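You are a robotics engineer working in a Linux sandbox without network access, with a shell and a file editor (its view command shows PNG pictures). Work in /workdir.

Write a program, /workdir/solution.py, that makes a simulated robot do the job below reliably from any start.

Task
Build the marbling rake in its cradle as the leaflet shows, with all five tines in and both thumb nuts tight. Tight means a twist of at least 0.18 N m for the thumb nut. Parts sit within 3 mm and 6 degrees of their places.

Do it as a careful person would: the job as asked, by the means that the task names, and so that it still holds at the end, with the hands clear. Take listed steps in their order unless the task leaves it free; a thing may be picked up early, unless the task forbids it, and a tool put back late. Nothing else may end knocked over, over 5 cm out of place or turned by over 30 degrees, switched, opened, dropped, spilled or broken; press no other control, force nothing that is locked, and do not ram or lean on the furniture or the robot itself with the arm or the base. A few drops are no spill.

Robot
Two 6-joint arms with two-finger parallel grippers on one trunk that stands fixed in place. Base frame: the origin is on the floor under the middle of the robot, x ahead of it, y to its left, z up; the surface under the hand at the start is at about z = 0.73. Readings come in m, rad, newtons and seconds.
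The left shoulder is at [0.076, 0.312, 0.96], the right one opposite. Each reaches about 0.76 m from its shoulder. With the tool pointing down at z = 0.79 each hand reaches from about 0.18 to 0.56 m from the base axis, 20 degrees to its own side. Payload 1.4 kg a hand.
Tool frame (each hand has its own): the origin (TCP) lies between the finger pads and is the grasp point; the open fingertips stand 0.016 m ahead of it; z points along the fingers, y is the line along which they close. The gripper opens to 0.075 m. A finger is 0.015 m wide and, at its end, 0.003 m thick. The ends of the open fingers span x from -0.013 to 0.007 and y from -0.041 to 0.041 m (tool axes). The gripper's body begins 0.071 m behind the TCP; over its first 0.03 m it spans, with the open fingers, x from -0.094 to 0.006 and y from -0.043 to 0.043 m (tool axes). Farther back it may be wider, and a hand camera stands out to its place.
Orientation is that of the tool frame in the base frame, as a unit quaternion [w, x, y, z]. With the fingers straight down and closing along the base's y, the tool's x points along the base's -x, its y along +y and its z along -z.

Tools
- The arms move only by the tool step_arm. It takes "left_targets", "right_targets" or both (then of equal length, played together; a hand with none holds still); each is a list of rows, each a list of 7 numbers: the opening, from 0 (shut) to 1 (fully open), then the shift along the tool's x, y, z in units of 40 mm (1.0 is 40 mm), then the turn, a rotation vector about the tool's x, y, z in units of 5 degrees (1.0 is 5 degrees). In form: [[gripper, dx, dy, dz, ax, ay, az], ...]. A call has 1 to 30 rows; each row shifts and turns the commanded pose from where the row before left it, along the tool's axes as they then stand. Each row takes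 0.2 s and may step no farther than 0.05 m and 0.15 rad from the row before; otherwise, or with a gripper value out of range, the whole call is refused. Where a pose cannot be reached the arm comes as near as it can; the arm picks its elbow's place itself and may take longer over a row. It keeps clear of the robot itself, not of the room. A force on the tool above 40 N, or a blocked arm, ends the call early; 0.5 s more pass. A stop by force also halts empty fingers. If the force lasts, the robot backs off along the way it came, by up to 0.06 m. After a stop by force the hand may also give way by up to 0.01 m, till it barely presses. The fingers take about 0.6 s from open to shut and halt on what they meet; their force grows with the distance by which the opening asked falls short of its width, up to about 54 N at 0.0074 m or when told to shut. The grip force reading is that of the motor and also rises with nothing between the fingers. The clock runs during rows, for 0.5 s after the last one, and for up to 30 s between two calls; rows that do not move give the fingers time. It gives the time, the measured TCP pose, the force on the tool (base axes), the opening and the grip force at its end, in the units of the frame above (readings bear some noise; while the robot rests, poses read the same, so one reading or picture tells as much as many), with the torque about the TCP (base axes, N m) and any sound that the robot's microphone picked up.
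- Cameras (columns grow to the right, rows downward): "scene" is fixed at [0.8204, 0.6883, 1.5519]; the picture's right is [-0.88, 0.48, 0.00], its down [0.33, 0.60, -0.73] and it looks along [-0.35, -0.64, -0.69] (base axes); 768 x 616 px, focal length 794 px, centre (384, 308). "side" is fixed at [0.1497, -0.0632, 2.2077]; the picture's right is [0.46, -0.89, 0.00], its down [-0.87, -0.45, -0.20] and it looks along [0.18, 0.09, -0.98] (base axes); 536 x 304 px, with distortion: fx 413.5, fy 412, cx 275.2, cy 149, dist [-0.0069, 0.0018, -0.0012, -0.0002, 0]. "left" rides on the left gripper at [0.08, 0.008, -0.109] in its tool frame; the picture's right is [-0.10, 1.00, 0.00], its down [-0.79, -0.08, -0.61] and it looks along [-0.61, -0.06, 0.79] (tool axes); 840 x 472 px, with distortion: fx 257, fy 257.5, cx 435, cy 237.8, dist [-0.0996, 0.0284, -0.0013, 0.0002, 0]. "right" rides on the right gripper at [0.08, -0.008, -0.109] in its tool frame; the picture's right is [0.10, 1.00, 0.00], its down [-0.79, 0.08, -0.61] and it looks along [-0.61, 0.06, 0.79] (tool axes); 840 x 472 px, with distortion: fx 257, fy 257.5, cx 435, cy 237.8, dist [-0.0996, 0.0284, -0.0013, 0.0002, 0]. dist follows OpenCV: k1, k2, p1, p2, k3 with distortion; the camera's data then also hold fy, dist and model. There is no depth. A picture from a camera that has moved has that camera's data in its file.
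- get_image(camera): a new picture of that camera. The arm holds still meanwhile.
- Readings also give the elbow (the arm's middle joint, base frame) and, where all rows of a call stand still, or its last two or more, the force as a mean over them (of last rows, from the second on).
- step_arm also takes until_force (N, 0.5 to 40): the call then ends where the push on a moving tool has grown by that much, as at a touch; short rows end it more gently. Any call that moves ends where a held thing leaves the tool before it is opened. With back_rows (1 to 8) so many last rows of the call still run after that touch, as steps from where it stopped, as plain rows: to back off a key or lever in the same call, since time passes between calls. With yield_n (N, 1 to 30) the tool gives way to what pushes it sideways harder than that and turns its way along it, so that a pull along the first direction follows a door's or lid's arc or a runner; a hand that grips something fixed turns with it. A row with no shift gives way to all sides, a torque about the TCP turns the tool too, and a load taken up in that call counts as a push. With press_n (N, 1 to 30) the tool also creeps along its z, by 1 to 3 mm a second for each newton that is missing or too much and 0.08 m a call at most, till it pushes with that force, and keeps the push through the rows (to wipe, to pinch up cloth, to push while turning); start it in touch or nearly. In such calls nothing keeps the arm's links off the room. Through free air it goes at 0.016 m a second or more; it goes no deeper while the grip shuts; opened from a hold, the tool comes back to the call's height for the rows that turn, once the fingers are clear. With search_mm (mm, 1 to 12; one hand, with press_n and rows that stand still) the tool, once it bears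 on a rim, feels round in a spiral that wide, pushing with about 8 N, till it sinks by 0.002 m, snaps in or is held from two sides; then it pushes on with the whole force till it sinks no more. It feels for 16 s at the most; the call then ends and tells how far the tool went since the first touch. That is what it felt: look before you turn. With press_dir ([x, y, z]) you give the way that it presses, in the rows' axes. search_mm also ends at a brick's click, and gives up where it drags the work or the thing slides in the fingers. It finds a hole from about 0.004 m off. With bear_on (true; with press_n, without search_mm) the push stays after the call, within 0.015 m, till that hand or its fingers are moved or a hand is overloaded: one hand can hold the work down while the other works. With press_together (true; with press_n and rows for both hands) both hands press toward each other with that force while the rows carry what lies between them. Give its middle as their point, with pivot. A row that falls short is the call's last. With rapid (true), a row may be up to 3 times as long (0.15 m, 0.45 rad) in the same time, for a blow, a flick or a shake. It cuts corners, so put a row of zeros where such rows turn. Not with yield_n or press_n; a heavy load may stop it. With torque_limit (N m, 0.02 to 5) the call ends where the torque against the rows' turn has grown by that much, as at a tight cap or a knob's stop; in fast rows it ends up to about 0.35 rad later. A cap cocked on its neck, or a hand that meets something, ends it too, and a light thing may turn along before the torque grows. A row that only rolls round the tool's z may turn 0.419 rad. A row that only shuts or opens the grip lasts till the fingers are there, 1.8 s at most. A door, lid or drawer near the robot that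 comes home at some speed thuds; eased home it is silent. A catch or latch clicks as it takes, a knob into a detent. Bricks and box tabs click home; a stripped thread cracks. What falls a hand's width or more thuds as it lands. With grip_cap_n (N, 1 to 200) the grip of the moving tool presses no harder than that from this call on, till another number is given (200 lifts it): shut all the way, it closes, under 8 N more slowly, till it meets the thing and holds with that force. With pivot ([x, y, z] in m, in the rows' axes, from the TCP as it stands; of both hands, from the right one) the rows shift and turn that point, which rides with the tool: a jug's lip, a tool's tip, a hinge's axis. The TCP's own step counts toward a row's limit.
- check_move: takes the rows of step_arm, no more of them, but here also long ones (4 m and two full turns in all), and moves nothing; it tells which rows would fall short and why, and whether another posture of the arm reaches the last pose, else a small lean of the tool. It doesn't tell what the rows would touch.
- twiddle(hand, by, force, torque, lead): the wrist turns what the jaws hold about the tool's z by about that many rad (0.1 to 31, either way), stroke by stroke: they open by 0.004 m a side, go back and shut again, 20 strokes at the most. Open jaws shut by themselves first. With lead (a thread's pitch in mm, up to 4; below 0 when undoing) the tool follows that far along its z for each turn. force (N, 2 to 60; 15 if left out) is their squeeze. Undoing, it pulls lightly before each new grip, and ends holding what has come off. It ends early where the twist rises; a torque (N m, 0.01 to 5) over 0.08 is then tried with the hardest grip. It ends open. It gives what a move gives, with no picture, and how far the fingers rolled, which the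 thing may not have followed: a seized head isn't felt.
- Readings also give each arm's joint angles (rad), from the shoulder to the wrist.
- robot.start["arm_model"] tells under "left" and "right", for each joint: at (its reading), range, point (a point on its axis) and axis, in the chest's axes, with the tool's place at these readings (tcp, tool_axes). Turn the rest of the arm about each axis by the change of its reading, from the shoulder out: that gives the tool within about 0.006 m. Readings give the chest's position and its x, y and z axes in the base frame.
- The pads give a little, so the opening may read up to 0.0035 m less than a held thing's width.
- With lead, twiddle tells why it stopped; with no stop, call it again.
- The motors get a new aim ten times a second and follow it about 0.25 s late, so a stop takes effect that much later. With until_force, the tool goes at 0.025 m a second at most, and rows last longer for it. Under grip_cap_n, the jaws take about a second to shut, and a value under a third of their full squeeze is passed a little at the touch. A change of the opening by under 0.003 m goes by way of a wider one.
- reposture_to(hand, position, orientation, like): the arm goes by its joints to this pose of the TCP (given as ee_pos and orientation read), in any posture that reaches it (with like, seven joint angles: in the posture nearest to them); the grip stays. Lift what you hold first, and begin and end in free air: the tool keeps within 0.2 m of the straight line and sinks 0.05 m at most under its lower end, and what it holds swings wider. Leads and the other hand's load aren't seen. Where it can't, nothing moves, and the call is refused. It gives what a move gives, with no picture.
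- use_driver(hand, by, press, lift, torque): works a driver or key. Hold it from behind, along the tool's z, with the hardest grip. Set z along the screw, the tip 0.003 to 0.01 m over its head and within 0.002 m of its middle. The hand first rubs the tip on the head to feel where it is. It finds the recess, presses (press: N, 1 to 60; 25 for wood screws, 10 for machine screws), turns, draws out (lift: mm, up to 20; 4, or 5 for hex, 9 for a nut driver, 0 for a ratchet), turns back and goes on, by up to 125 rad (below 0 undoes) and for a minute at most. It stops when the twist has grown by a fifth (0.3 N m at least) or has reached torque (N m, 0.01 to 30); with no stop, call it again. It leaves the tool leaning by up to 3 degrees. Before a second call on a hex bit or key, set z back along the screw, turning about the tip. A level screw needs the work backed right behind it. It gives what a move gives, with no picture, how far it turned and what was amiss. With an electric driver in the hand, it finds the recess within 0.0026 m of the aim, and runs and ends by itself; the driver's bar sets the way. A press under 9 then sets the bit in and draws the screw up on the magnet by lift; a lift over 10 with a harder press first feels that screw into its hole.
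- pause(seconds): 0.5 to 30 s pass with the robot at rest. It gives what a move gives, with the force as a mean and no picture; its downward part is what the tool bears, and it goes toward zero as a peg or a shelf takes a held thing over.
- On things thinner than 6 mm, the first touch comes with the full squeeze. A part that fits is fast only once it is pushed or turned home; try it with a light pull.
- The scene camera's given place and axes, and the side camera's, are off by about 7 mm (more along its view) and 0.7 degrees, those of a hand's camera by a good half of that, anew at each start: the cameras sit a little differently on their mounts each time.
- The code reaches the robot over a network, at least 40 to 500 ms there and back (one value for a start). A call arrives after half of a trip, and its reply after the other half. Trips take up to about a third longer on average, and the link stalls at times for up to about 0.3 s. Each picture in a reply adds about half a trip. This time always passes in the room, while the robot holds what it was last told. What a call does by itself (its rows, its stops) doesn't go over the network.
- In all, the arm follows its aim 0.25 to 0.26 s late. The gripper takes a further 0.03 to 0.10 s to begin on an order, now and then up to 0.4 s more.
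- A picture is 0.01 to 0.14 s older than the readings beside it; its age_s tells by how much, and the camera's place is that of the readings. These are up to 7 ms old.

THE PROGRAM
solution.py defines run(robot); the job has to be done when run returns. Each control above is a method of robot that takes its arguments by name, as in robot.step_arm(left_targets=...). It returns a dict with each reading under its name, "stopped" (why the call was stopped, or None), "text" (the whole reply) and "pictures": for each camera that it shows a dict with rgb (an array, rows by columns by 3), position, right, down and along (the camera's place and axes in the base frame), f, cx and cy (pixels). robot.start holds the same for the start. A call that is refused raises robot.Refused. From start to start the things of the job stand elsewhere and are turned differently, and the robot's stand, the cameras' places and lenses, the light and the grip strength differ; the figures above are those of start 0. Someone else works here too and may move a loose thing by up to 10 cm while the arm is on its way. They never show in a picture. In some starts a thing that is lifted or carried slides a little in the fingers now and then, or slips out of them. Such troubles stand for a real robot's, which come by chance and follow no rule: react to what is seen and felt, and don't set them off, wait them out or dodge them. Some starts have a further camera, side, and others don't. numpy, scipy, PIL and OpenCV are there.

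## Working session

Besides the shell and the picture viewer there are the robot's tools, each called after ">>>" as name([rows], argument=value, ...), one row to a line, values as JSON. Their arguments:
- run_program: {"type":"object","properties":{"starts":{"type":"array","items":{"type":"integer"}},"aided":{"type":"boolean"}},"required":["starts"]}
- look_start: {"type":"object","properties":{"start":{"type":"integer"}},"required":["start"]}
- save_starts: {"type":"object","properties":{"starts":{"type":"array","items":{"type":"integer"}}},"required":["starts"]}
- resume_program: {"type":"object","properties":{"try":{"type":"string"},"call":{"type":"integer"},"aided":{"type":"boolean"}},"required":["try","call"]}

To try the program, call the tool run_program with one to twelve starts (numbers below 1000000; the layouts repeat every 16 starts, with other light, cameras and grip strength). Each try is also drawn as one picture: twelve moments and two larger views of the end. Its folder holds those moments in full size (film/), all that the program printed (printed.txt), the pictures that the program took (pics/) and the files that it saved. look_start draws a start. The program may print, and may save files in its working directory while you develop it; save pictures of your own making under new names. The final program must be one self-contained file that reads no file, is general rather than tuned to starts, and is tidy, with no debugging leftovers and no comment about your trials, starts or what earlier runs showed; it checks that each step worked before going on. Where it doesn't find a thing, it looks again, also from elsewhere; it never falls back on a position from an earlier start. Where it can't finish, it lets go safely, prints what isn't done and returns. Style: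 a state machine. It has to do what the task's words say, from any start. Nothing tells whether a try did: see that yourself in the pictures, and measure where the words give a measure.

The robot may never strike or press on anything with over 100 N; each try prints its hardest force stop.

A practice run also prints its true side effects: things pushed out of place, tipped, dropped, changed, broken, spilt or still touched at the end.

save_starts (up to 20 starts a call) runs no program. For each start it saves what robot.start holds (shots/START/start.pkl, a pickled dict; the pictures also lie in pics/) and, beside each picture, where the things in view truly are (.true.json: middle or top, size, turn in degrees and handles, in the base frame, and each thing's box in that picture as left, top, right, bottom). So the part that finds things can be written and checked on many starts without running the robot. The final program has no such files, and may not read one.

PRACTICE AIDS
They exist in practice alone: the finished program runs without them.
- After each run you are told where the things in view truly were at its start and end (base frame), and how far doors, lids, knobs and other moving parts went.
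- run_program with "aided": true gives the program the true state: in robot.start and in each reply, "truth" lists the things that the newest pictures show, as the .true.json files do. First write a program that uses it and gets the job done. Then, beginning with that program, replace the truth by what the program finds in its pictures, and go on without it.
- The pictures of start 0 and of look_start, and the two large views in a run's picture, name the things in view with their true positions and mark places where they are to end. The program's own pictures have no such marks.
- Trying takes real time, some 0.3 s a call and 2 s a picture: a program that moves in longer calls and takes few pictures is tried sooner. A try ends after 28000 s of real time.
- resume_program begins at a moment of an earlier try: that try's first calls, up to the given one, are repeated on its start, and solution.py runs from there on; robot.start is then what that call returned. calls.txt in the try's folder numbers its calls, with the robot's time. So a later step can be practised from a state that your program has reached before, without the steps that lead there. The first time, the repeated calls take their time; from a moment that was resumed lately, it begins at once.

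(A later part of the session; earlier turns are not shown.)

```bash
cd /workdir && ls && wc -l src/*.py exp/*.py && cat src/a_geometry.py
```

```text
an1.py
an2.py
an3.py
an3.txt
an4.py
an5.py
an6.py
an7.py
an8.py
build.sh
core.py
crop.py
dump.py
exp
feas.py
kin.py
lv.py
mont.py
pics
plot.py
runs
shapefit.py
shots
solution.py
src
start0
t1.py
t2.py
t3.py
v
views.pkl
views5.pkl
vis0.py
zoom.py
  264 src/a_geometry.py
  242 src/b_vision.py
  323 src/c_arm.py
  168 src/d_world.py
   68 src/e_tines.py
   61 src/f_handle.py
   70 exp/dev.py
   40 exp/e10.py
   86 exp/e6.py
   42 exp/e7.py
   35 exp/e8.py
   17 exp/e9.py
   38 exp/lib0.py
   64 exp/lib1.py
 1518 total
"""Builds the marbling rake in its cradle: round tines, flat tines, handle bar, thumb nuts.

All places are given in the jig's frame: the origin lies on the floor under the middle of the
rake head, y runs along the rake head, x away from the robot and z up.  The hand cameras find
their own pose against a model of the jig, which also calibrates the soft arms as they work.
"""
import itertools

import cv2
import numpy as np
from scipy.spatial import ConvexHull
from scipy.spatial.transform import Rotation

MM = 0.001
DEG = np.pi / 180
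UP = np.array([0.0, 0.0, 1.0])


# ---------------------------------------------------------------- poses

def turn(vector):
    return Rotation.from_rotvec(vector).as_matrix()


def turn_vector(matrix):
    return Rotation.from_matrix(matrix).as_rotvec()


def pose_of(position=(0, 0, 0), axes=None):
    pose = np.eye(4)
    pose[:3, 3] = position
    if axes is not None:
        u, _, v = np.linalg.svd(axes)
        pose[:3, :3] = u @ v
    return pose


def flat_pose(x, y, z, yaw=0.0):
    return pose_of((x, y, z), turn(UP * yaw))


def inverse(pose):
    result = np.eye(4)
    result[:3, :3] = pose[:3, :3].T
    result[:3, 3] = -pose[:3, 3] @ pose[:3, :3]
    return result


def carry(pose, points):
    return np.asarray(points) @ pose[:3, :3].T + pose[:3, 3]


def displaced(pose, twist, centre=None):
    """The pose turned by twist[3:] about the centre and shifted by twist[:3]."""
    centre = pose[:3, 3] if centre is None else np.asarray(centre)
    spin = turn(twist[3:])
    result = np.eye(4)
    result[:3, :3] = spin @ pose[:3, :3]
    result[:3, 3] = centre + spin @ (pose[:3, 3] - centre) + twist[:3]
    return result


def shifted(pose, shift):
    return displaced(pose, np.r_[shift, 0, 0, 0])


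def twist_between(start, end, point=(0, 0, 0)):
    """Shift of a point that rides with the pose, and the turn, from one pose to another."""
    return np.r_[carry(end, point) - carry(start, point), turn_vector(end[:3, :3] @ start[:3, :3].T)]


def spread(shift, angle):
    """A covariance of twists from standard deviations."""
    return np.diag(np.r_[np.broadcast_to(shift, 3), np.broadcast_to(angle, 3)] ** 2)


def spread_in(pose, shift, angle):
    """A covariance of twists from standard deviations along a pose's own axes."""
    axes = np.kron(np.eye(2), pose[:3, :3])
    return axes @ spread(shift, angle) @ axes.T


def tilt_of(pose):
    return float(np.arccos(np.clip(pose[2, 2], -1, 1)))


def yaw_of(pose):
    return float(np.arctan2(pose[1, 0] - pose[0, 1], pose[0, 0] + pose[1, 1]))


def wrapped(angle, period=2 * np.pi):
    return (angle + period / 2) % period - period / 2


def heading_of(tool):
    """The direction in which the tool leans, or would lean: square to the line along which it closes."""
    return float(np.arctan2(-tool[0, 1], tool[1, 1]))


def tool_axes(yaw, lean):
    """Fingers down and closing level, leaning away from the camera toward the direction yaw."""
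    return turn(UP * yaw) @ turn([0, -lean, 0]) @ np.diag([-1.0, 1.0, -1.0])


# ---------------------------------------------------------------- shapes

def box(xs, ys, zs):
    return np.array(list(itertools.product(xs, ys, zs)), float)


def ring(x, y, z, radius, count=24):
    angles = np.arange(count) * 2 * np.pi / count
    return np.c_[x + radius * np.cos(angles), y + radius * np.sin(angles), np.full(count, z)]


def rod(x, y, *levels, count=24):
    """An upright body of revolution from (z, radius) pairs."""
    return np.vstack([ring(x, y, z, radius, count) for z, radius in levels])


def along(start, end, spacing):
    count = max(1, int(np.linalg.norm(end - start) / spacing))
    return start + ((np.arange(count) + 0.5) / count)[:, None] * (end - start)


class Shape:
    """A union of convex pieces, with outlines (marks) drawn on its faces."""

    def __init__(self, pieces, marks=(), spacing=2 * MM):
        self.pieces = pieces
        planes, samples = [], []
        for vertices in pieces:
            hull = ConvexHull(vertices)
            planes.append(np.unique(hull.equations.round(7), axis=0))
            for face, neighbours in enumerate(hull.neighbors):
                for k, other in enumerate(neighbours):
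                    normals = hull.equations[[face, other], :3]
                    if other > face and normals[0] @ normals[1] < 0.9999:
                        start, end = vertices[np.delete(hull.simplices[face], k)]
                        samples.append(self._edge(start, end, normals, spacing))
        for outline in marks:
            for start, end in zip(outline, np.roll(outline, 1, axis=0)):
                samples.append(self._edge(start, end, np.zeros((2, 3)), spacing))
        self.planes = np.vstack(planes)
        self.first = np.cumsum([0] + [len(p) for p in planes[:-1]])
        self.points, self.tangents, self.side_a, self.side_b = np.split(np.vstack(samples), 4, axis=1)
        self.sharp = (self.side_a * self.side_b).sum(1) < 0.6
        corners = np.vstack(pieces + [self.points])
        self.skin = corners[np.unique((corners / (3 * MM)).round(), axis=0, return_index=True)[1]]
        self.low, self.high = corners.min(0), corners.max(0)

    @staticmethod
    def _edge(start, end, normals, spacing):
        points = along(start, end, spacing)
        rest = np.r_[(end - start) / np.linalg.norm(end - start), normals.ravel()]
        return np.c_[points, np.tile(rest, (len(points), 1))]

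    def distance(self, points):
        """A lower bound of each point's distance from the shape; below zero inside it."""
        heights = points @ self.planes[:, :3].T + self.planes[:, 3]
        return np.maximum.reduceat(heights, self.first, axis=-1).min(-1)

    def nearest(self, points, limit):
        """The least distance of any of the points, as far as it is below the limit."""
        near = points[((points > self.low - limit) & (points < self.high + limit)).all(1)]
        return min(limit, self.distance(near).min()) if len(near) else limit

    def hides(self, points, eye, margin):
        """Which points the shape, grown by the margin, hides from the eye."""
        here = points @ self.planes[:, :3].T + self.planes[:, 3] - margin
        there = self.planes[:, :3] @ eye + self.planes[:, 3] - margin
        crossing = here / (here - there + 1e-12)
        enter = np.maximum.reduceat(np.where(there <= here, crossing, 0), self.first, axis=1)
        leave = np.minimum.reduceat(np.where(there > here, crossing, 1), self.first, axis=1)
        return (np.maximum(enter, 0) < np.minimum(leave, 1)).any(1)

    def outline(self, eye):
        """Indices of the edge samples that make a line in a picture taken from the eye."""
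        sight = eye - self.points
        facing_a, facing_b = (sight * self.side_a).sum(1), (sight * self.side_b).sum(1)
        return np.flatnonzero(np.where(self.sharp, np.maximum(facing_a, facing_b) >= 0, facing_a * facing_b < 0))


def clearance(bodies, obstacles, limit=0.02):
    """The least distance between two lists of (shape, pose), as far as it is below the limit."""
    for (shape, pose), (other, other_pose) in itertools.product(bodies, obstacles):
        relative = inverse(other_pose) @ pose
        middle = carry(relative, (shape.low + shape.high) / 2)
        outside = np.maximum(np.maximum(other.low - middle, middle - other.high), 0)
        if np.linalg.norm(outside) < np.linalg.norm(shape.high - shape.low) / 2 + max(limit, 0):
            limit = min(limit, other.nearest(carry(relative, shape.skin), max(limit, 0)),
                        shape.nearest(carry(inverse(relative), other.skin), max(limit, 0)))
    return limit


# ---------------------------------------------------------------- the jig and the parts

TABLE_Z, BOARD_Z, POST_Z, RAKE_Z, STUD_Z = 0.730, 0.741, 0.793, 0.795, 0.830
BOARD_X, BOARD_Y = (-0.090, 0.160), (-0.280, 0.280)
STUD_YS = (0.078, -0.078)
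SEAT_YS = {"round": (0.052, 0.0, -0.052), "flat": (0.026, -0.026)}
POSTS = (("round", -0.035, 0.220), ("round", -0.035, 0.165), ("round", -0.035, -0.220),
         ("flat", 0.025, 0.195), ("flat", -0.035, -0.165))
HEAD_HEIGHT, TINE_LENGTH = 0.014, 0.050
BAR_THICKNESS, HANDLE_HEIGHT = 0.010, 0.048
NUT_RADIUS, BOSS_HEIGHT, NUT_HEIGHT = 0.0144, 0.005, 0.017

RAKE_PIECES = [box((-0.016, 0.016), (-0.096, 0.096), (0.779, RAKE_Z))] + [
    rod(0, y, (RAKE_Z, 0.004), (STUD_Z - 0.001, 0.004), (STUD_Z, 0.0031), count=16) for y in STUD_YS]
RAKE_HOLES = [ring(0, y, RAKE_Z, 0.0026, 12) for y in SEAT_YS["round"]] + [
    box((-0.0018, 0.0018), (y - 0.0063, y + 0.0063), (RAKE_Z,))[[0, 1, 3, 2]] for y in SEAT_YS["flat"]]
RAKE = Shape(RAKE_PIECES, RAKE_HOLES)
JIG = Shape([box(BOARD_X, BOARD_Y, (TABLE_Z, BOARD_Z))] + RAKE_PIECES
            + [box((-0.027, 0.027), (s * 0.068, s * 0.1078), (BOARD_Z, 0.7909)) for s in (1, -1)]
            + [box((x - 0.013, x + 0.013), (y - 0.013, y + 0.013), (BOARD_Z, POST_Z)) for _, x, y in POSTS],
            RAKE_HOLES, 3 * MM)
TABLE_AND_LEAFLET = Shape([box((-0.6, 0.6), (-1, 1), (0.6, TABLE_Z)),
                           np.vstack([box((0.19, 0.6), (-0.4, 0.4), (TABLE_Z,)),
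                                      box((0.30, 0.6), (-0.4, 0.4), (1.0,))])], spacing=1.0)

# A tine's origin lies under its head; that of the handle bar and of a nut in its bottom face.
SHAPES = {
    "round": Shape([rod(0, 0, (0, 0.007), (HEAD_HEIGHT - 0.0004, 0.007)),
                    rod(0, 0, (0, 0.0025), (-0.044, 0.0025), (-TINE_LENGTH, 0.0005), count=16)], spacing=1.5 * MM),
    "flat": Shape([box((-0.006, 0.006), (-0.008, 0.008), (0, HEAD_HEIGHT - 0.0004)),
                   np.vstack([box((-0.0015, 0.0015), (-0.006, 0.006), (0, -0.044)),
                              box((-0.0004, 0.0004), (-0.003, 0.003), (-TINE_LENGTH,))])], spacing=1.5 * MM),
    "handle": Shape([box((-0.014, 0.014), (-0.096, 0.096), (0, BAR_THICKNESS)),
                     np.vstack([box((-0.007, 0.007), (-0.026, 0.026), (BAR_THICKNESS,)),
                                box((-0.007, 0.007), (-0.032, 0.032), (0.040,)),
                                box((-0.007, 0.007), (-0.0305, 0.0305), (0.045,)),
                                box((-0.006, 0.006), (-0.026, 0.026), (HANDLE_HEIGHT - 0.0003,))])],
                    [ring(0, y, BAR_THICKNESS, 0.0042, 12) for y in STUD_YS]),
    "nut": Shape([rod(0, 0, (BOSS_HEIGHT, NUT_RADIUS), (NUT_HEIGHT, NUT_RADIUS), count=36),
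                  rod(0, 0, (0, 0.007), (BOSS_HEIGHT, 0.007))],
                 [ring(0, 0, z, 0.0041, 16) for z in (0, NUT_HEIGHT)], 1.5 * MM),
}

# ---------------------------------------------------------------- the hand, in the tool's frame

FULL_OPENING = 0.075
FINGERTIP = np.array([0.006, 0.0, 0.016])
FINGERTIP_THICKNESS = 0.0034
FINGER_SECTIONS = ((0.016, -0.004, FINGERTIP_THICKNESS), (-0.004, -0.020, 0.0085), (-0.038, -0.048, 0.022),
                   (-0.058, -0.088, 0.026), (-0.072, -0.090, 0.026))


def finger_shape(side):
    sections = [box((back, FINGERTIP[0]), (0, side * thickness), (z,)) for z, back, thickness in FINGER_SECTIONS]
    return Shape([np.vstack(pair) for pair in zip(sections, sections[1:])], spacing=4 * MM)


FINGERS = {side: finger_shape(side) for side in (1, -1)}
PALM = Shape([box((-0.094, 0.006), (-0.043, 0.043), (-0.101, -0.066)),
              rod(-0.044, 0, (-0.101, 0.031), (-0.240, 0.031), count=12)], spacing=8 * MM)
CAMERA_HOUSING = Shape([box((-0.015, 0.080), (-0.012, 0.012), (-0.122, -0.109)),
                        box((0.072, 0.102), (-0.021, 0.021), (-0.132, -0.103))], spacing=6 * MM)


def hand_bodies(tool, opening):
    """(shape, pose) of the fingers and the palm."""
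    return [(FINGERS[s], tool @ pose_of((0, s * opening / 2, 0))) for s in (1, -1)] + [(PALM, tool)]
```

```bash
cd /workdir && cat src/b_vision.py
```

```text
# ---------------------------------------------------------------- pictures

class View:
    """A picture with its lens and the camera's pose."""

    def __init__(self, picture):
        self.rgb = np.asarray(picture["rgb"])
        self.size = np.array(self.rgb.shape[1::-1])
        self.pose = pose_of(picture["position"], np.array([picture["right"], picture["down"], picture["along"]]).T)
        self.focal = np.array([picture["f"], picture.get("fy", picture["f"])], float)
        self.centre = np.array([picture["cx"], picture["cy"]]) - 0.5
        self.lens = np.array(picture.get("dist", np.zeros(5)), float)
        self.tone = cv2.GaussianBlur(np.sqrt(self.rgb.astype(np.float32) / 255), (0, 0), 0.7)
        self.blockers = []
        self._directions = None
        steps = np.linalg.norm(self.tone[::3, 1::3][:, :-1] - self.tone[::3, 2::3][:, :len(self.tone[0, 1::3]) - 1], axis=2)
        self.faint = float(np.clip(3.5 * np.median(steps), 0.008, 0.03))

    @property
    def eye(self):
        return self.pose[:3, 3]

    def project(self, points):
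        local = (points - self.eye) @ self.pose[:3, :3]
        depth = np.maximum(local[..., 2], 1e-3)
        x, y = np.clip(local[..., 0] / depth, -3, 3), np.clip(local[..., 1] / depth, -3, 3)
        k1, k2, p1, p2, k3 = self.lens
        r2 = x * x + y * y
        gain = 1 + r2 * (k1 + r2 * (k2 + r2 * k3))
        return np.stack([x * gain + 2 * p1 * x * y + p2 * (r2 + 2 * x * x),
                         y * gain + p1 * (r2 + 2 * y * y) + 2 * p2 * x * y], -1) * self.focal + self.centre

    def rays(self, pixels):
        matrix = np.array([[self.focal[0], 0, self.centre[0]], [0, self.focal[1], self.centre[1]], [0, 0, 1]])
        flat = cv2.undistortPointsIter(np.array(pixels, float).reshape(-1, 1, 2), matrix, self.lens, None, None,
                                       (cv2.TERM_CRITERIA_COUNT, 40, 0)).reshape(-1, 2)
        rays = np.c_[flat, np.ones(len(flat))] @ self.pose[:3, :3].T
        return rays / np.linalg.norm(rays, axis=1, keepdims=True)

    def frames(self, points, border=4):
        pixels = self.project(points)
        ahead = (points - self.eye) @ self.pose[:3, 2] > 0.02
        return ahead & (pixels > border).all(-1) & (pixels < self.size - 1 - border).all(-1)

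    def unhidden(self, points, bodies, margin=0.5 * MM):
        free = np.ones(len(points), bool)
        for shape, pose in bodies:
            back = inverse(pose)
            free[free] = ~shape.hides(carry(back, points[free]), carry(back, self.eye), margin)
        return free

    def normals(self, points, tangents):
        step = self.project(points + 1e-4 * tangents) - self.project(points)
        step /= np.linalg.norm(step, axis=1, keepdims=True) + 1e-12
        return np.c_[-step[:, 1], step[:, 0]]

    def edge_samples(self, shape, pose, others=(), border=4):
        """Points and tangents of a shape's edges that this picture should show, a few pixels apart."""
        eye = carry(inverse(pose), self.eye)
        chosen = shape.outline(eye)
        chosen = chosen[self.frames(carry(pose, shape.points[chosen]), border)]
        points, tangents = carry(pose, shape.points[chosen]), shape.tangents[chosen] @ pose[:3, :3].T
        slope = np.arctan2(*self.normals(points, tangents).T) % np.pi
        cells = np.c_[self.project(points) // 4, slope // 0.8]
        order = np.argsort(np.linalg.norm(points - self.eye, axis=1))
        seen = order[~shape.hides(shape.points[chosen[order]], eye, -0.1 * MM)]
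        seen = seen[np.unique(cells[seen], axis=0, return_index=True)[1]]
        seen = seen[self.unhidden(points[seen], others, 0.0)]
        seen = seen[self.unhidden(points[seen], self.blockers, 1.2 * MM)]
        return points[seen], tangents[seen]

    def edges_near(self, pixels, normals, reach):
        """For each pixel the offsets along its normal of the three strongest edges, and their weights."""
        offsets = np.arange(-reach - 1, reach + 1.01, 0.5)
        across = normals[:, ::-1] * [1, -1]
        profile = 0
        for aside in (-1.2, 0, 1.2):
            spots = (pixels[:, None] + aside * across[:, None] + offsets[:, None] * normals[:, None]).astype(np.float32)
            profile = profile + cv2.remap(self.tone, spots, None, cv2.INTER_CUBIC, borderMode=cv2.BORDER_REPLICATE) / 3
        contrast = np.linalg.norm(profile[:, 2:] - profile[:, :-2], axis=2)
        slope = np.linalg.norm(profile[:, 2:] ** 2 - profile[:, :-2] ** 2, axis=2)
        before, here, after = slope[:, :-2], slope[:, 1:-1], slope[:, 2:]
        strength = np.where((here >= before) & (here > after), contrast[:, 1:-1], 0)
        places = offsets[2:-2] + 0.25 * np.clip((before - after) / np.minimum(before - 2 * here + after, -1e-9), -1, 1)
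        best = np.argsort(-strength, axis=1)[:, :3]
        strength = np.take_along_axis(strength, best, 1)
        return np.take_along_axis(places, best, 1), np.clip((strength / self.faint - 0.5) / 1.5, 0, 1)

    def directions(self, blur):
        """The edges' directions as doubled angles, blurred."""
        if self._directions is None:
            smooth = cv2.GaussianBlur(self.tone, (0, 0), 0.8)
            gx, gy = (cv2.Sobel(smooth, cv2.CV_32F, *order) / 8 for order in ((1, 0), (0, 1)))
            xx, yy, xy = (gx * gx).sum(2), (gy * gy).sum(2), (gx * gy).sum(2)
            self._directions = np.dstack([xx - yy, 2 * xy]) / (xx + yy + self.faint ** 2)[..., None]
        return cv2.GaussianBlur(self._directions, (0, 0), blur)


def look_up(image, pixels):
    """The image's values at pixels of the shape (rows, columns, 2); zero outside it."""
    pixels = pixels.astype(np.float32)
    return np.concatenate([cv2.remap(image, pixels[k:k + 30000], None, cv2.INTER_LINEAR)
                           for k in range(0, len(pixels), 30000)])


def twisted(points, twists, centre):
    """The points under each of several twists."""
    return (points - centre) @ turn(twists[:, 3:]).transpose(0, 2, 1) + centre + twists[:, None, :3]


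class Fit:
    """Aligns a shape's edges with those in some pictures, by a twist about a centre."""

    PIXEL_NOISE = 1.0

    def __init__(self, shape, pose, views, prior, centre=None, others=()):
        self.shape, self.start, self.views, self.prior, self.others = shape, pose, views, prior, others
        self.centre = pose[:3, 3].copy() if centre is None else np.array(centre)
        self.twist = np.zeros(6)
        self.information = np.zeros((6, 6))
        self.support, self.count = 0.0, 0

    @property
    def pose(self):
        return displaced(self.start, self.twist, self.centre)

    @property
    def covariance(self):
        return np.linalg.inv(self.information + np.linalg.inv(self.prior))

    def _samples(self, border):
        """Per picture: the visible edge points, carried back to the starting pose, and their normals."""
        pose = self.pose
        back = self.start @ inverse(pose)
        for view in self.views:
            points, tangents = view.edge_samples(self.shape, pose, self.others, border)
            if len(points) > 3:
                yield view, carry(back, points), view.normals(points, tangents)

    def search(self, blurs=(8, 6, 4, 4, 3, 3, 2, 1.5), tries=900, seed=0):
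        """A rough search through the prior's range, by drawing twists and keeping the best."""
        random = np.random.RandomState(seed)
        samples = []
        for view, points, normals in self._samples(-20):
            few = random.permutation(len(points))[:200]
            x, y = normals[few].T
            samples.append((view, points[few], np.c_[x * x - y * y, 2 * x * y]))
        if not samples:
            return self
        mean, covariance, stiffness = self.twist, self.prior, np.linalg.inv(self.prior)
        for blur in blurs:
            twists = random.multivariate_normal(mean, covariance, tries)
            score = sum((look_up(view.directions(blur), view.project(twisted(points, twists, self.centre))) * way)
                        .sum(2).mean(1) for view, points, way in samples) / len(samples)
            score -= 0.002 * (twists @ stiffness * twists).sum(1)
            best = twists[np.argsort(-score)[:tries // 22]]
            mean, covariance = best.mean(0), 1.5 * np.cov(best.T) + 0.03 * covariance
        self.twist = mean
        return self

    def refine(self, reach=4.0):
        """Robust least squares on the distances between the shape's edges and the pictures'."""
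        stiffness = np.linalg.inv(self.prior)
        nudges = np.vstack([np.zeros(6), 1e-5 * np.eye(6)])
        for reach, widths in ((reach, np.linspace(reach / 2, 1.0, 5)), (2.0, (0.7, 0.5, 0.5))):
            found = []
            for view, points, normals in self._samples(4):
                pixels = view.project(twisted(points, self.twist[None], self.centre)[0])
                offsets, weights = view.edges_near(pixels, normals, reach)
                found.append((view, points, normals, (pixels * normals).sum(1)[:, None] + offsets, weights))
            if not found:
                self.information, self.support, self.count = np.zeros((6, 6)), 0.0, 0
                return self
            for width in widths:
                self.information, pull, hits = np.zeros((6, 6)), np.zeros(6), []
                for view, points, normals, places, weights in found:
                    reached = (view.project(twisted(points, self.twist + nudges, self.centre)) * normals).sum(2)
                    slopes = (reached[1:] - reached[0]).T / 1e-5
                    misses = reached[0][:, None] - places
                    shares = weights / (1 + (misses / width) ** 2) ** 2
                    pick = shares.argmax(1)[:, None]
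                    miss, share, weight = (np.take_along_axis(a, pick, 1)[:, 0] for a in (misses, shares, weights))
                    share = np.sqrt(share * weight) / self.PIXEL_NOISE ** 2
                    self.information += slopes.T @ (slopes * share[:, None])
                    pull += slopes.T @ (share * miss)
                    hits.append(np.minimum(2 * weight, 1) * (abs(miss) < 0.8))
                self.twist = self.twist - np.linalg.solve(self.information + stiffness, pull + stiffness @ self.twist)
        hits = np.concatenate(hits)
        self.support, self.count = float(hits.mean()), len(hits)
        return self

    def solve(self, good, searches=3, blurs=(8, 6, 4, 4, 3, 3, 2, 1.5)):
        """Refines from the starting pose, and searches more widely while the edges do not bear it out."""
        self.refine()
        best = (self.support, self.count, self.twist, self.information)
        for seed in range(searches):
            if best[0] >= good:
                break
            self.twist = np.zeros(6)
            self.search(blurs, seed=seed).refine()
            if self.support > best[0]:
                best = (self.support, self.count, self.twist, self.information)
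        self.support, self.count, self.twist, self.information = best
        return self


def find_jig(view):
    """The jig's pose in the frame of a picture's camera data, sought all over the table, or None."""
    middle = np.array([0.0, 0.0, 0.77])
    spots = np.array(list(itertools.product(np.arange(0.36, 0.72, 0.008), np.arange(-0.32, 0.32, 0.008))))
    directions, candidates = view.directions(3.5), []
    for yaw in np.arange(-24, 25, 4) * DEG:
        pose = flat_pose(0.53, 0, 0, yaw)
        points, tangents = view.edge_samples(JIG, pose, border=-200)
        few = np.random.RandomState(0).permutation(len(points))[:220]
        x, y = view.normals(points[few], tangents[few]).T
        moved = points[few] + np.c_[spots - pose[:2, 3], np.zeros(len(spots))][:, None]
        scores = (look_up(directions, view.project(moved)) * np.c_[x * x - y * y, 2 * x * y]).sum(2).mean(1)
        candidates += [(scores[k], flat_pose(*spots[k], 0, yaw)) for k in np.argsort(-scores)[:2]]
    for _, pose in sorted(candidates, key=lambda c: -c[0])[:4]:
        fit = Fit(JIG, pose, [view], spread(0.012, (0.015, 0.015, 0.04)), carry(pose, middle)).solve(0.7, 2)
        if fit.support > 0.5 and fit.count > 250:
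            return fit.pose
    return None


def fingertip_pixel(view, expected):
    """Where a dark fingertip ends against a brighter background near the expected pixel, or None."""
    zoom, (left, top) = 8, expected.round().astype(int) - 22
    patch = view.rgb[top:top + 44, left:left + 44].astype(np.float32).mean(2)
    patch = cv2.resize(patch, None, fx=zoom, fy=zoom, interpolation=cv2.INTER_CUBIC)
    dark, bright = np.percentile(patch, 3), np.median(patch[:len(patch) // 2])
    _, labels, stats, _ = cv2.connectedComponentsWithStats((patch < (dark + bright) / 2).astype(np.uint8))
    if bright < 1.6 * dark or len(stats) < 2:
        return None
    rows, columns = np.nonzero(labels == 1 + stats[1:, cv2.CC_STAT_AREA].argmax())
    tip, lower = (columns[rows == rows.min() + int(depth * zoom)] for depth in (1.5, 7))
    if rows.min() < zoom or not 2 * zoom < len(tip) < 7 * zoom or not 5 * zoom < len(lower) < 13 * zoom:
        return None
    return (np.array([tip.mean(), rows.min() - 0.5]) + 0.5) / zoom - 0.5 + [left, top]
```

```bash
cd /workdir && cat src/c_arm.py
```

```text
# ---------------------------------------------------------------- the arms

class Chain:
    """An arm's nominal kinematics, in the base frame."""

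    MOVING = [0, 1, 3, 4, 5, 6]

    def __init__(self, model, chest):
        self.rest = np.array(model["at"])[self.MOVING]
        self.low, self.high = np.array(model["range"])[self.MOVING].T
        self.points = carry(chest, np.array(model["point"])[self.MOVING])
        axes = np.array(model["axis"])[self.MOVING] @ chest[:3, :3].T
        self.axes = axes / np.linalg.norm(axes, axis=1, keepdims=True)
        self.crosses = np.array([np.cross(np.eye(3), axis) for axis in self.axes])
        self.tool = chest @ pose_of(model["tcp"], np.array(model["tool_axes"]).T)

    def forward(self, joints):
        """The tool's pose, and the joints' points and axes."""
        angles = (joints - self.rest)[:, None, None]
        spins = np.eye(3) + np.sin(angles) * self.crosses + (1 - np.cos(angles)) * (self.crosses @ self.crosses)
        steps = np.tile(np.eye(4), (6, 1, 1))
        steps[:, :3, :3] = spins
        steps[:, :3, 3] = self.points - np.einsum("kij,kj->ki", spins, self.points)
        links = np.array(list(itertools.accumulate(steps, np.matmul)))
        points = np.einsum("kij,kj->ki", links[:, :3, :3], self.points) + links[:, :3, 3]
        return links[-1] @ self.tool, points, np.einsum("kij,kj->ki", links[:, :3, :3], self.axes)

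    def jacobian(self, joints, point=(0, 0, 0)):
        tool, points, axes = self.forward(joints)
        return tool, np.vstack([np.cross(axes, carry(tool, point) - points).T, axes.T])

    def solve(self, target, joints):
        """Joint angles for the target near the given ones, or None."""
        scale = np.array([1, 1, 1, 0.2, 0.2, 0.2])
        last = np.inf
        for count in range(40):
            tool, slopes = self.jacobian(joints)
            miss = twist_between(tool, target) * scale
            size = np.linalg.norm(miss)
            if size < 2e-5:
                return joints
            if count > 6 and size > 0.97 * last:
                break
            last, slopes = size, slopes * scale[:, None]
            step = np.linalg.solve(slopes.T @ slopes + 2e-5 * np.eye(6), slopes.T @ miss)
            joints = np.clip(joints + step * min(1, 0.4 / abs(step).max()), self.low, self.high)
        return None


class Calibration:
    """A Kalman filter for where the tool and its camera truly are, given the motors' angles."""

    OFFSETS, SAG, PLAY, BASE, FLANGE, MOUNT = (slice(0, 6), slice(6, 8), slice(8, 14), slice(14, 20),
                                               slice(20, 23), slice(23, 26))
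    PLAY_SIZE = np.array([2.0, 2.0, 2.0, 3.0, 3.0, 4.0]) * 1e-3

    def __init__(self, chain, jig_in_base, mount):
        self.chain, self.base, self.mount = chain, inverse(jig_in_base), mount
        self.state = np.zeros(26)
        self.covariance = np.diag(np.r_[0.012, 0.02, 0.02, 0.04, 0.04, 0.06, 0.02, 0.02, self.PLAY_SIZE,
                                        0.015, 0.015, 0.006, 0.008, 0.012, 0.015, [0.003] * 3, [0.006] * 3] ** 2)
        self.last_joints = None

    def _parts(self, joints, state):
        _, points, _ = self.chain.forward(joints)
        overhang = np.linalg.norm(points[3, :2] - points[1:3, :2], axis=1) / 0.25 - (1.6, 0.9)
        offsets = state[self.OFFSETS] + state[self.PLAY]
        offsets[1:3] += state[self.SAG] * overhang
        base = self.base @ displaced(np.eye(4), state[self.BASE], self.chain.points[0])
        return offsets, base, pose_of(state[self.FLANGE])

    def tool(self, joints, state=None):
        offsets, base, flange = self._parts(joints, self.state if state is None else state)
        return base @ self.chain.forward(joints + offsets)[0] @ flange

    def camera_in_tool(self, state=None):
        return displaced(self.mount, np.r_[0, 0, 0, (self.state if state is None else state)[self.MOUNT]], FINGERTIP)

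    def camera(self, joints, state=None):
        return self.tool(joints, state) @ self.camera_in_tool(state)

    def jacobian(self, joints, point):
        offsets, base, flange = self._parts(joints, self.state)
        slopes = self.chain.jacobian(joints + offsets, carry(flange, point))[1]
        return np.kron(np.eye(2), base[:3, :3]) @ slopes

    def joints_for(self, tool, near):
        """Motor angles that truly bring the tool to the pose, or None."""
        for _ in range(2):
            offsets, base, flange = self._parts(near, self.state)
            found = self.chain.solve(inverse(base) @ tool @ inverse(flange), near + offsets)
            if found is None:
                return None
            near = found - offsets
        return near

    def _slopes(self, joints, state):
        camera = self.camera(joints, state)
        return camera, np.array([twist_between(camera, self.camera(joints, state + 1e-5 * unit)) / 1e-5
                                 for unit in np.eye(len(state))]).T

    def predict(self, joints):
        """The camera's expected pose and the covariance of its twist."""
        if self.last_joints is not None:
            kept = np.ones(len(self.state))
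            kept[self.PLAY] = 0.85 * np.exp(-abs(joints - self.last_joints).max() / 0.4)
            self.state *= kept
            self.covariance *= np.outer(kept, kept)
            self.covariance[self.PLAY, self.PLAY] += np.diag((1 - kept[self.PLAY] ** 2) * self.PLAY_SIZE ** 2)
        self.last_joints = joints
        camera, slopes = self._slopes(joints, self.state)
        return camera, slopes @ self.covariance @ slopes.T + spread(0.3 * MM, 0.001)

    def update(self, joints, camera, information):
        """Takes in a camera pose that was measured with this information matrix."""
        noise = np.linalg.inv(information + spread(1.0, 1.0)) + spread(0.05 * MM, 2e-4)
        state = self.state
        for _ in range(3):
            expected, slopes = self._slopes(joints, state)
            gain = self.covariance @ slopes.T @ np.linalg.inv(slopes @ self.covariance @ slopes.T + noise)
            state = self.state + gain @ (twist_between(expected, camera) + slopes @ (state - self.state))
        rest = np.eye(len(state)) - gain @ slopes
        self.state, self.covariance = state, rest @ self.covariance @ rest.T + gain @ noise @ gain.T


class Setback(Exception):
    """A step did not work out; the state machine decides how to go on."""


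class Interrupted(Setback):
    """The robot ended a move early."""


class Arm:
    """Moves one hand to true poses, allowing for the friction in its soft joints, and takes its pictures."""

    FRICTION = np.array([6.2, 15.0, 5.0, 4.0, 4.5, 5.5]) * 1e-3
    BACKLASH = 0.0028

    def __init__(self, robot, side, jig_in_base):
        self.robot, self.side, self.sign = robot, side, 1 if side == "left" else -1
        start = robot.start
        self.chain = Chain(start["arm_model"][side], pose_of(start["chest position"], np.array(start["chest axes"]).T))
        self.joints = np.array(start[side + "_joint angles"])[Chain.MOVING]
        self.take(start)
        self.aim, self.bias = self.joints.copy(), np.zeros(6)
        self.command = self.chain.forward(self.aim)[0]
        mount = inverse(self.command) @ View(start["pictures"][side]).pose
        self.calibration = Calibration(self.chain, jig_in_base, mount)
        self.grip = 1.0
        self.held = None

    def take(self, reply, aims=()):
        """Reads the joints from a reply; the first link trails its motor by the backlash."""
        self.reply = reply
        joints = np.array(reply[self.side + "_joint angles"])[Chain.MOVING]
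        tool, slopes = self.chain.jacobian(joints)
        slopes = slopes[:3]
        miss = np.array(reply[self.side + "_ee_pos"]) - tool[:3, 3]
        joints += slopes.T @ np.linalg.solve(slopes @ slopes.T + 0.03 * np.eye(3), miss)
        link = self.joints[0]
        for aim in aims:
            link = np.clip(link, aim[0] - 2 * self.FRICTION[0], aim[0] + 2 * self.FRICTION[0])
        joints[0] = np.clip(link, joints[0] - self.BACKLASH, joints[0] + self.BACKLASH)
        self.joints = joints
        self.opening = float(reply[self.side + "_width"])

    @property
    def tool(self):
        return self.calibration.tool(self.joints)

    def joints_for(self, tool, near=None):
        return self.calibration.joints_for(tool, self.joints if near is None else near)

    def posture(self, tool):
        """Joint angles for the tool's pose with the elbow up, or None."""
        x, y, _ = carry(inverse(self.calibration.base), tool[:3, 3]) - self.chain.points[0]
        if np.hypot(x, y) > 0.76:
            return None
        heading = np.arctan2(y, x)
        roll = np.clip(wrapped(heading_of(tool) - heading), -1.9, 1.9)
        return self.joints_for(tool, np.array([-heading, 0.8, 1.4, 0.6, np.pi / 2, roll]))

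    def ease(self, joints):
        """How far the joints are from their limits and the elbow from being straight."""
        return min((joints - self.chain.low).min(), (self.chain.high - joints).min(), (joints[2] - 0.42) / 2)

    def raised(self, joints, angle):
        """The joint angles with the shoulder drawn up and the hand's lean kept."""
        return np.clip(joints + angle * np.array([0, -1, 0, 1, 0, 0]), self.chain.low + 0.03, self.chain.high - 0.03)

    def play(self, aims, grips=None, **options):
        """Runs through joint aims, one row each unless a step is too long for that."""
        rows, marks, pose = [], [], self.command
        for aim, grip in zip(aims, [self.grip] * len(aims) if grips is None else grips):
            start, target = pose, self.chain.forward(aim)[0]
            whole = twist_between(start, target)
            count = int(max(np.linalg.norm(whole[:3]) / 0.048, np.linalg.norm(whole[3:]) / 0.145)) + 1
            for k in range(1, count + 1):
                following = displaced(start, whole * k / count)
                step = inverse(pose) @ following
                rows.append([float(v) for v in (grip, *step[:3, 3] / 0.04, *turn_vector(step[:3, :3]) / (5 * DEG))])
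                marks.append((following, aim, grip))
                pose = following
        for first in range(0, len(rows), 30):
            reply = self.robot.step_arm(**{self.side + "_targets": rows[first:first + 30]}, **options)
            self.take(reply, [aim for _, aim, _ in marks[first:first + 30]])
            self.command, self.aim, self.grip = marks[first:first + 30][-1]
            if reply["stopped"]:
                self.relax()
                raise Interrupted(f"the {self.side} arm was stopped: {reply['stopped']}")

    def relax(self):
        """Sets the commanded pose anew, to where the hand is."""
        self.aim = self.joints + self.bias
        self.command = self.chain.forward(self.aim)[0]
        x, y, z, w = Rotation.from_matrix(self.command[:3, :3]).as_quat()
        self.take(self.robot.reposture_to(hand=self.side, position=self.command[:3, 3].tolist(),
                                          orientation=[float(v) for v in (w, x, y, z)],
                                          like=self.reply[self.side + "_joint angles"]))

    def aims_along(self, path):
        """Joint aims that draw the joints along a path of joint angles, against their friction."""
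        aims, ways, last = [], np.zeros(6), self.joints
        for joints in path:
            moving = abs(joints - last) > 0.0005
            ways, last = np.where(moving, np.sign(joints - last), ways), np.where(moving, joints, last)
            aims.append(joints + self.bias + ways * self.FRICTION)
        return aims

    def follow(self, path, free=True):
        """Follows joint angles; in free air, what is missed at the end corrects later aims."""
        self.play(self.aims_along(path))
        if free:
            self.bias = np.clip(self.bias + np.clip(0.5 * (path[-1] - self.joints), -0.004, 0.004), -0.025, 0.025)

    def line(self, target, step=0.02, point=(0, 0, 0)):
        """Joint angles along a straight line of a point of the tool, easing out at the end."""
        start, near = self.tool, self.joints
        whole = twist_between(start, target, point)
        count = int(max(np.linalg.norm(whole[:3]), 0.22 * np.linalg.norm(whole[3:])) / step) + 1
        path = []
        for share in [*np.arange(1, count) / count, 1 - 0.45 / count, 1 - 0.1 / count, 1]:
            near = self.joints_for(displaced(start, whole * share, carry(start, point)), near)
            if near is None:
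                raise Setback(f"the {self.side} arm cannot reach along a line")
            path.append(near)
        return path

    def glide(self, target, step=0.02, point=(0, 0, 0), free=True):
        self.follow(self.line(target, step, point), free)

    def swing(self, corners):
        """Moves through joint angles on straight lines between them, easing into each."""
        path, start = [], self.joints
        for end in corners:
            distance = np.linalg.norm((self.calibration.tool(end) - self.calibration.tool(start))[:3, 3])
            count = int(max(abs(end - start).max() / 0.1, distance / 0.03)) + 3
            path += [start + share * (end - start) for share in np.sin(np.arange(1, count + 1) / count * np.pi / 2)]
            start = end
        self.follow(path)

    def misses(self, target, point, tolerance):
        return abs(twist_between(self.tool, target, point) / tolerance).max() > 1

    def settle(self, target, point, tolerance, rounds=4):
        """Brings a point of the tool to its place, within a tolerance for each part of the twist.

        The large joints stick and slip, so the last millimetres are left to the wrist where it can make them.
        """
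        for _ in range(rounds):
            if not self.misses(target, point, tolerance):
                return
            miss = twist_between(self.tool, target, point) / tolerance
            slopes = self.calibration.jacobian(self.joints, point) / tolerance[:, None]
            for free in ([3, 4, 5], [0, 3, 4, 5], [0, 2, 3, 4, 5], [0, 1, 2, 3, 4, 5]):
                change = np.zeros(6)
                change[free] = np.linalg.lstsq(slopes[:, free], miss, rcond=None)[0]
                if abs(miss - slopes @ change).max() < 0.6:
                    break
            change[abs(change) * abs(slopes).max(0) < 0.25] = 0
            self.follow([self.joints + 0.6 * change, self.joints + change])

    def set_grip(self, opening, **options):
        self.play([self.joints + self.bias] * 2, [float(np.clip(opening / FULL_OPENING, 0, 1))] * 2, **options)

    def bodies_at(self, tool, opening=None):
        held = [(self.held.shape, tool @ self.held.in_hand)] if self.held else []
        return hand_bodies(tool, self.opening if opening is None else opening) + [(CAMERA_HOUSING, tool)] + held

    def bodies(self):
        return self.bodies_at(self.tool)

    def measure_fingertips(self, view):
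        """How far the fingertips are from where the camera's nominal mount puts them, or None."""
        pose, view.pose = view.pose, self.calibration.mount
        across = np.array([0, self.opening + FINGERTIP_THICKNESS, 0])
        pixels = [fingertip_pixel(view, view.project(FINGERTIP + s * across / 2)) for s in (-0.99, 0.99)]
        result = None
        if all(pixel is not None for pixel in pixels):
            first, second = view.rays(pixels)
            depths = np.linalg.lstsq(np.c_[-first, second], across, rcond=None)[0]
            result = view.eye + (depths[0] * first + depths[1] * second) / 2 - FINGERTIP
        view.pose = pose
        return result if result is not None and np.linalg.norm(result) < 0.018 else None

    def look(self, things, other_hand):
        """Takes a picture and places it against the jig, which the things and the other hand may hide in part."""
        view = View(self.robot.get_image(camera=self.side)["pictures"][self.side])
        view.pose, prior = self.calibration.predict(self.joints)
        view.blockers = [body for body in self.bodies() if body[0] is not CAMERA_HOUSING] + other_hand
        rough = np.sqrt(prior[3:, 3:].trace()) > 0.03
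        fit = Fit(JIG, np.eye(4), [view], 2 * prior, view.eye, things)
        fit.solve(0.8 if rough else 0.68, 5 if rough else 2, (10, 8, 6, 6, 4, 4, 3, 2, 1.5) if rough else (4, 3, 2, 1.5))
        view.support = fit.support
        view.placed = fit.support > 0.55 and fit.count > (300 if rough else 40)
        if view.placed:
            self.calibration.update(self.joints, inverse(fit.pose) @ view.pose, fit.information)
            view.pose = self.calibration.camera(self.joints)
        view.blockers = hand_bodies(self.tool, self.opening) + other_hand
        return view
```

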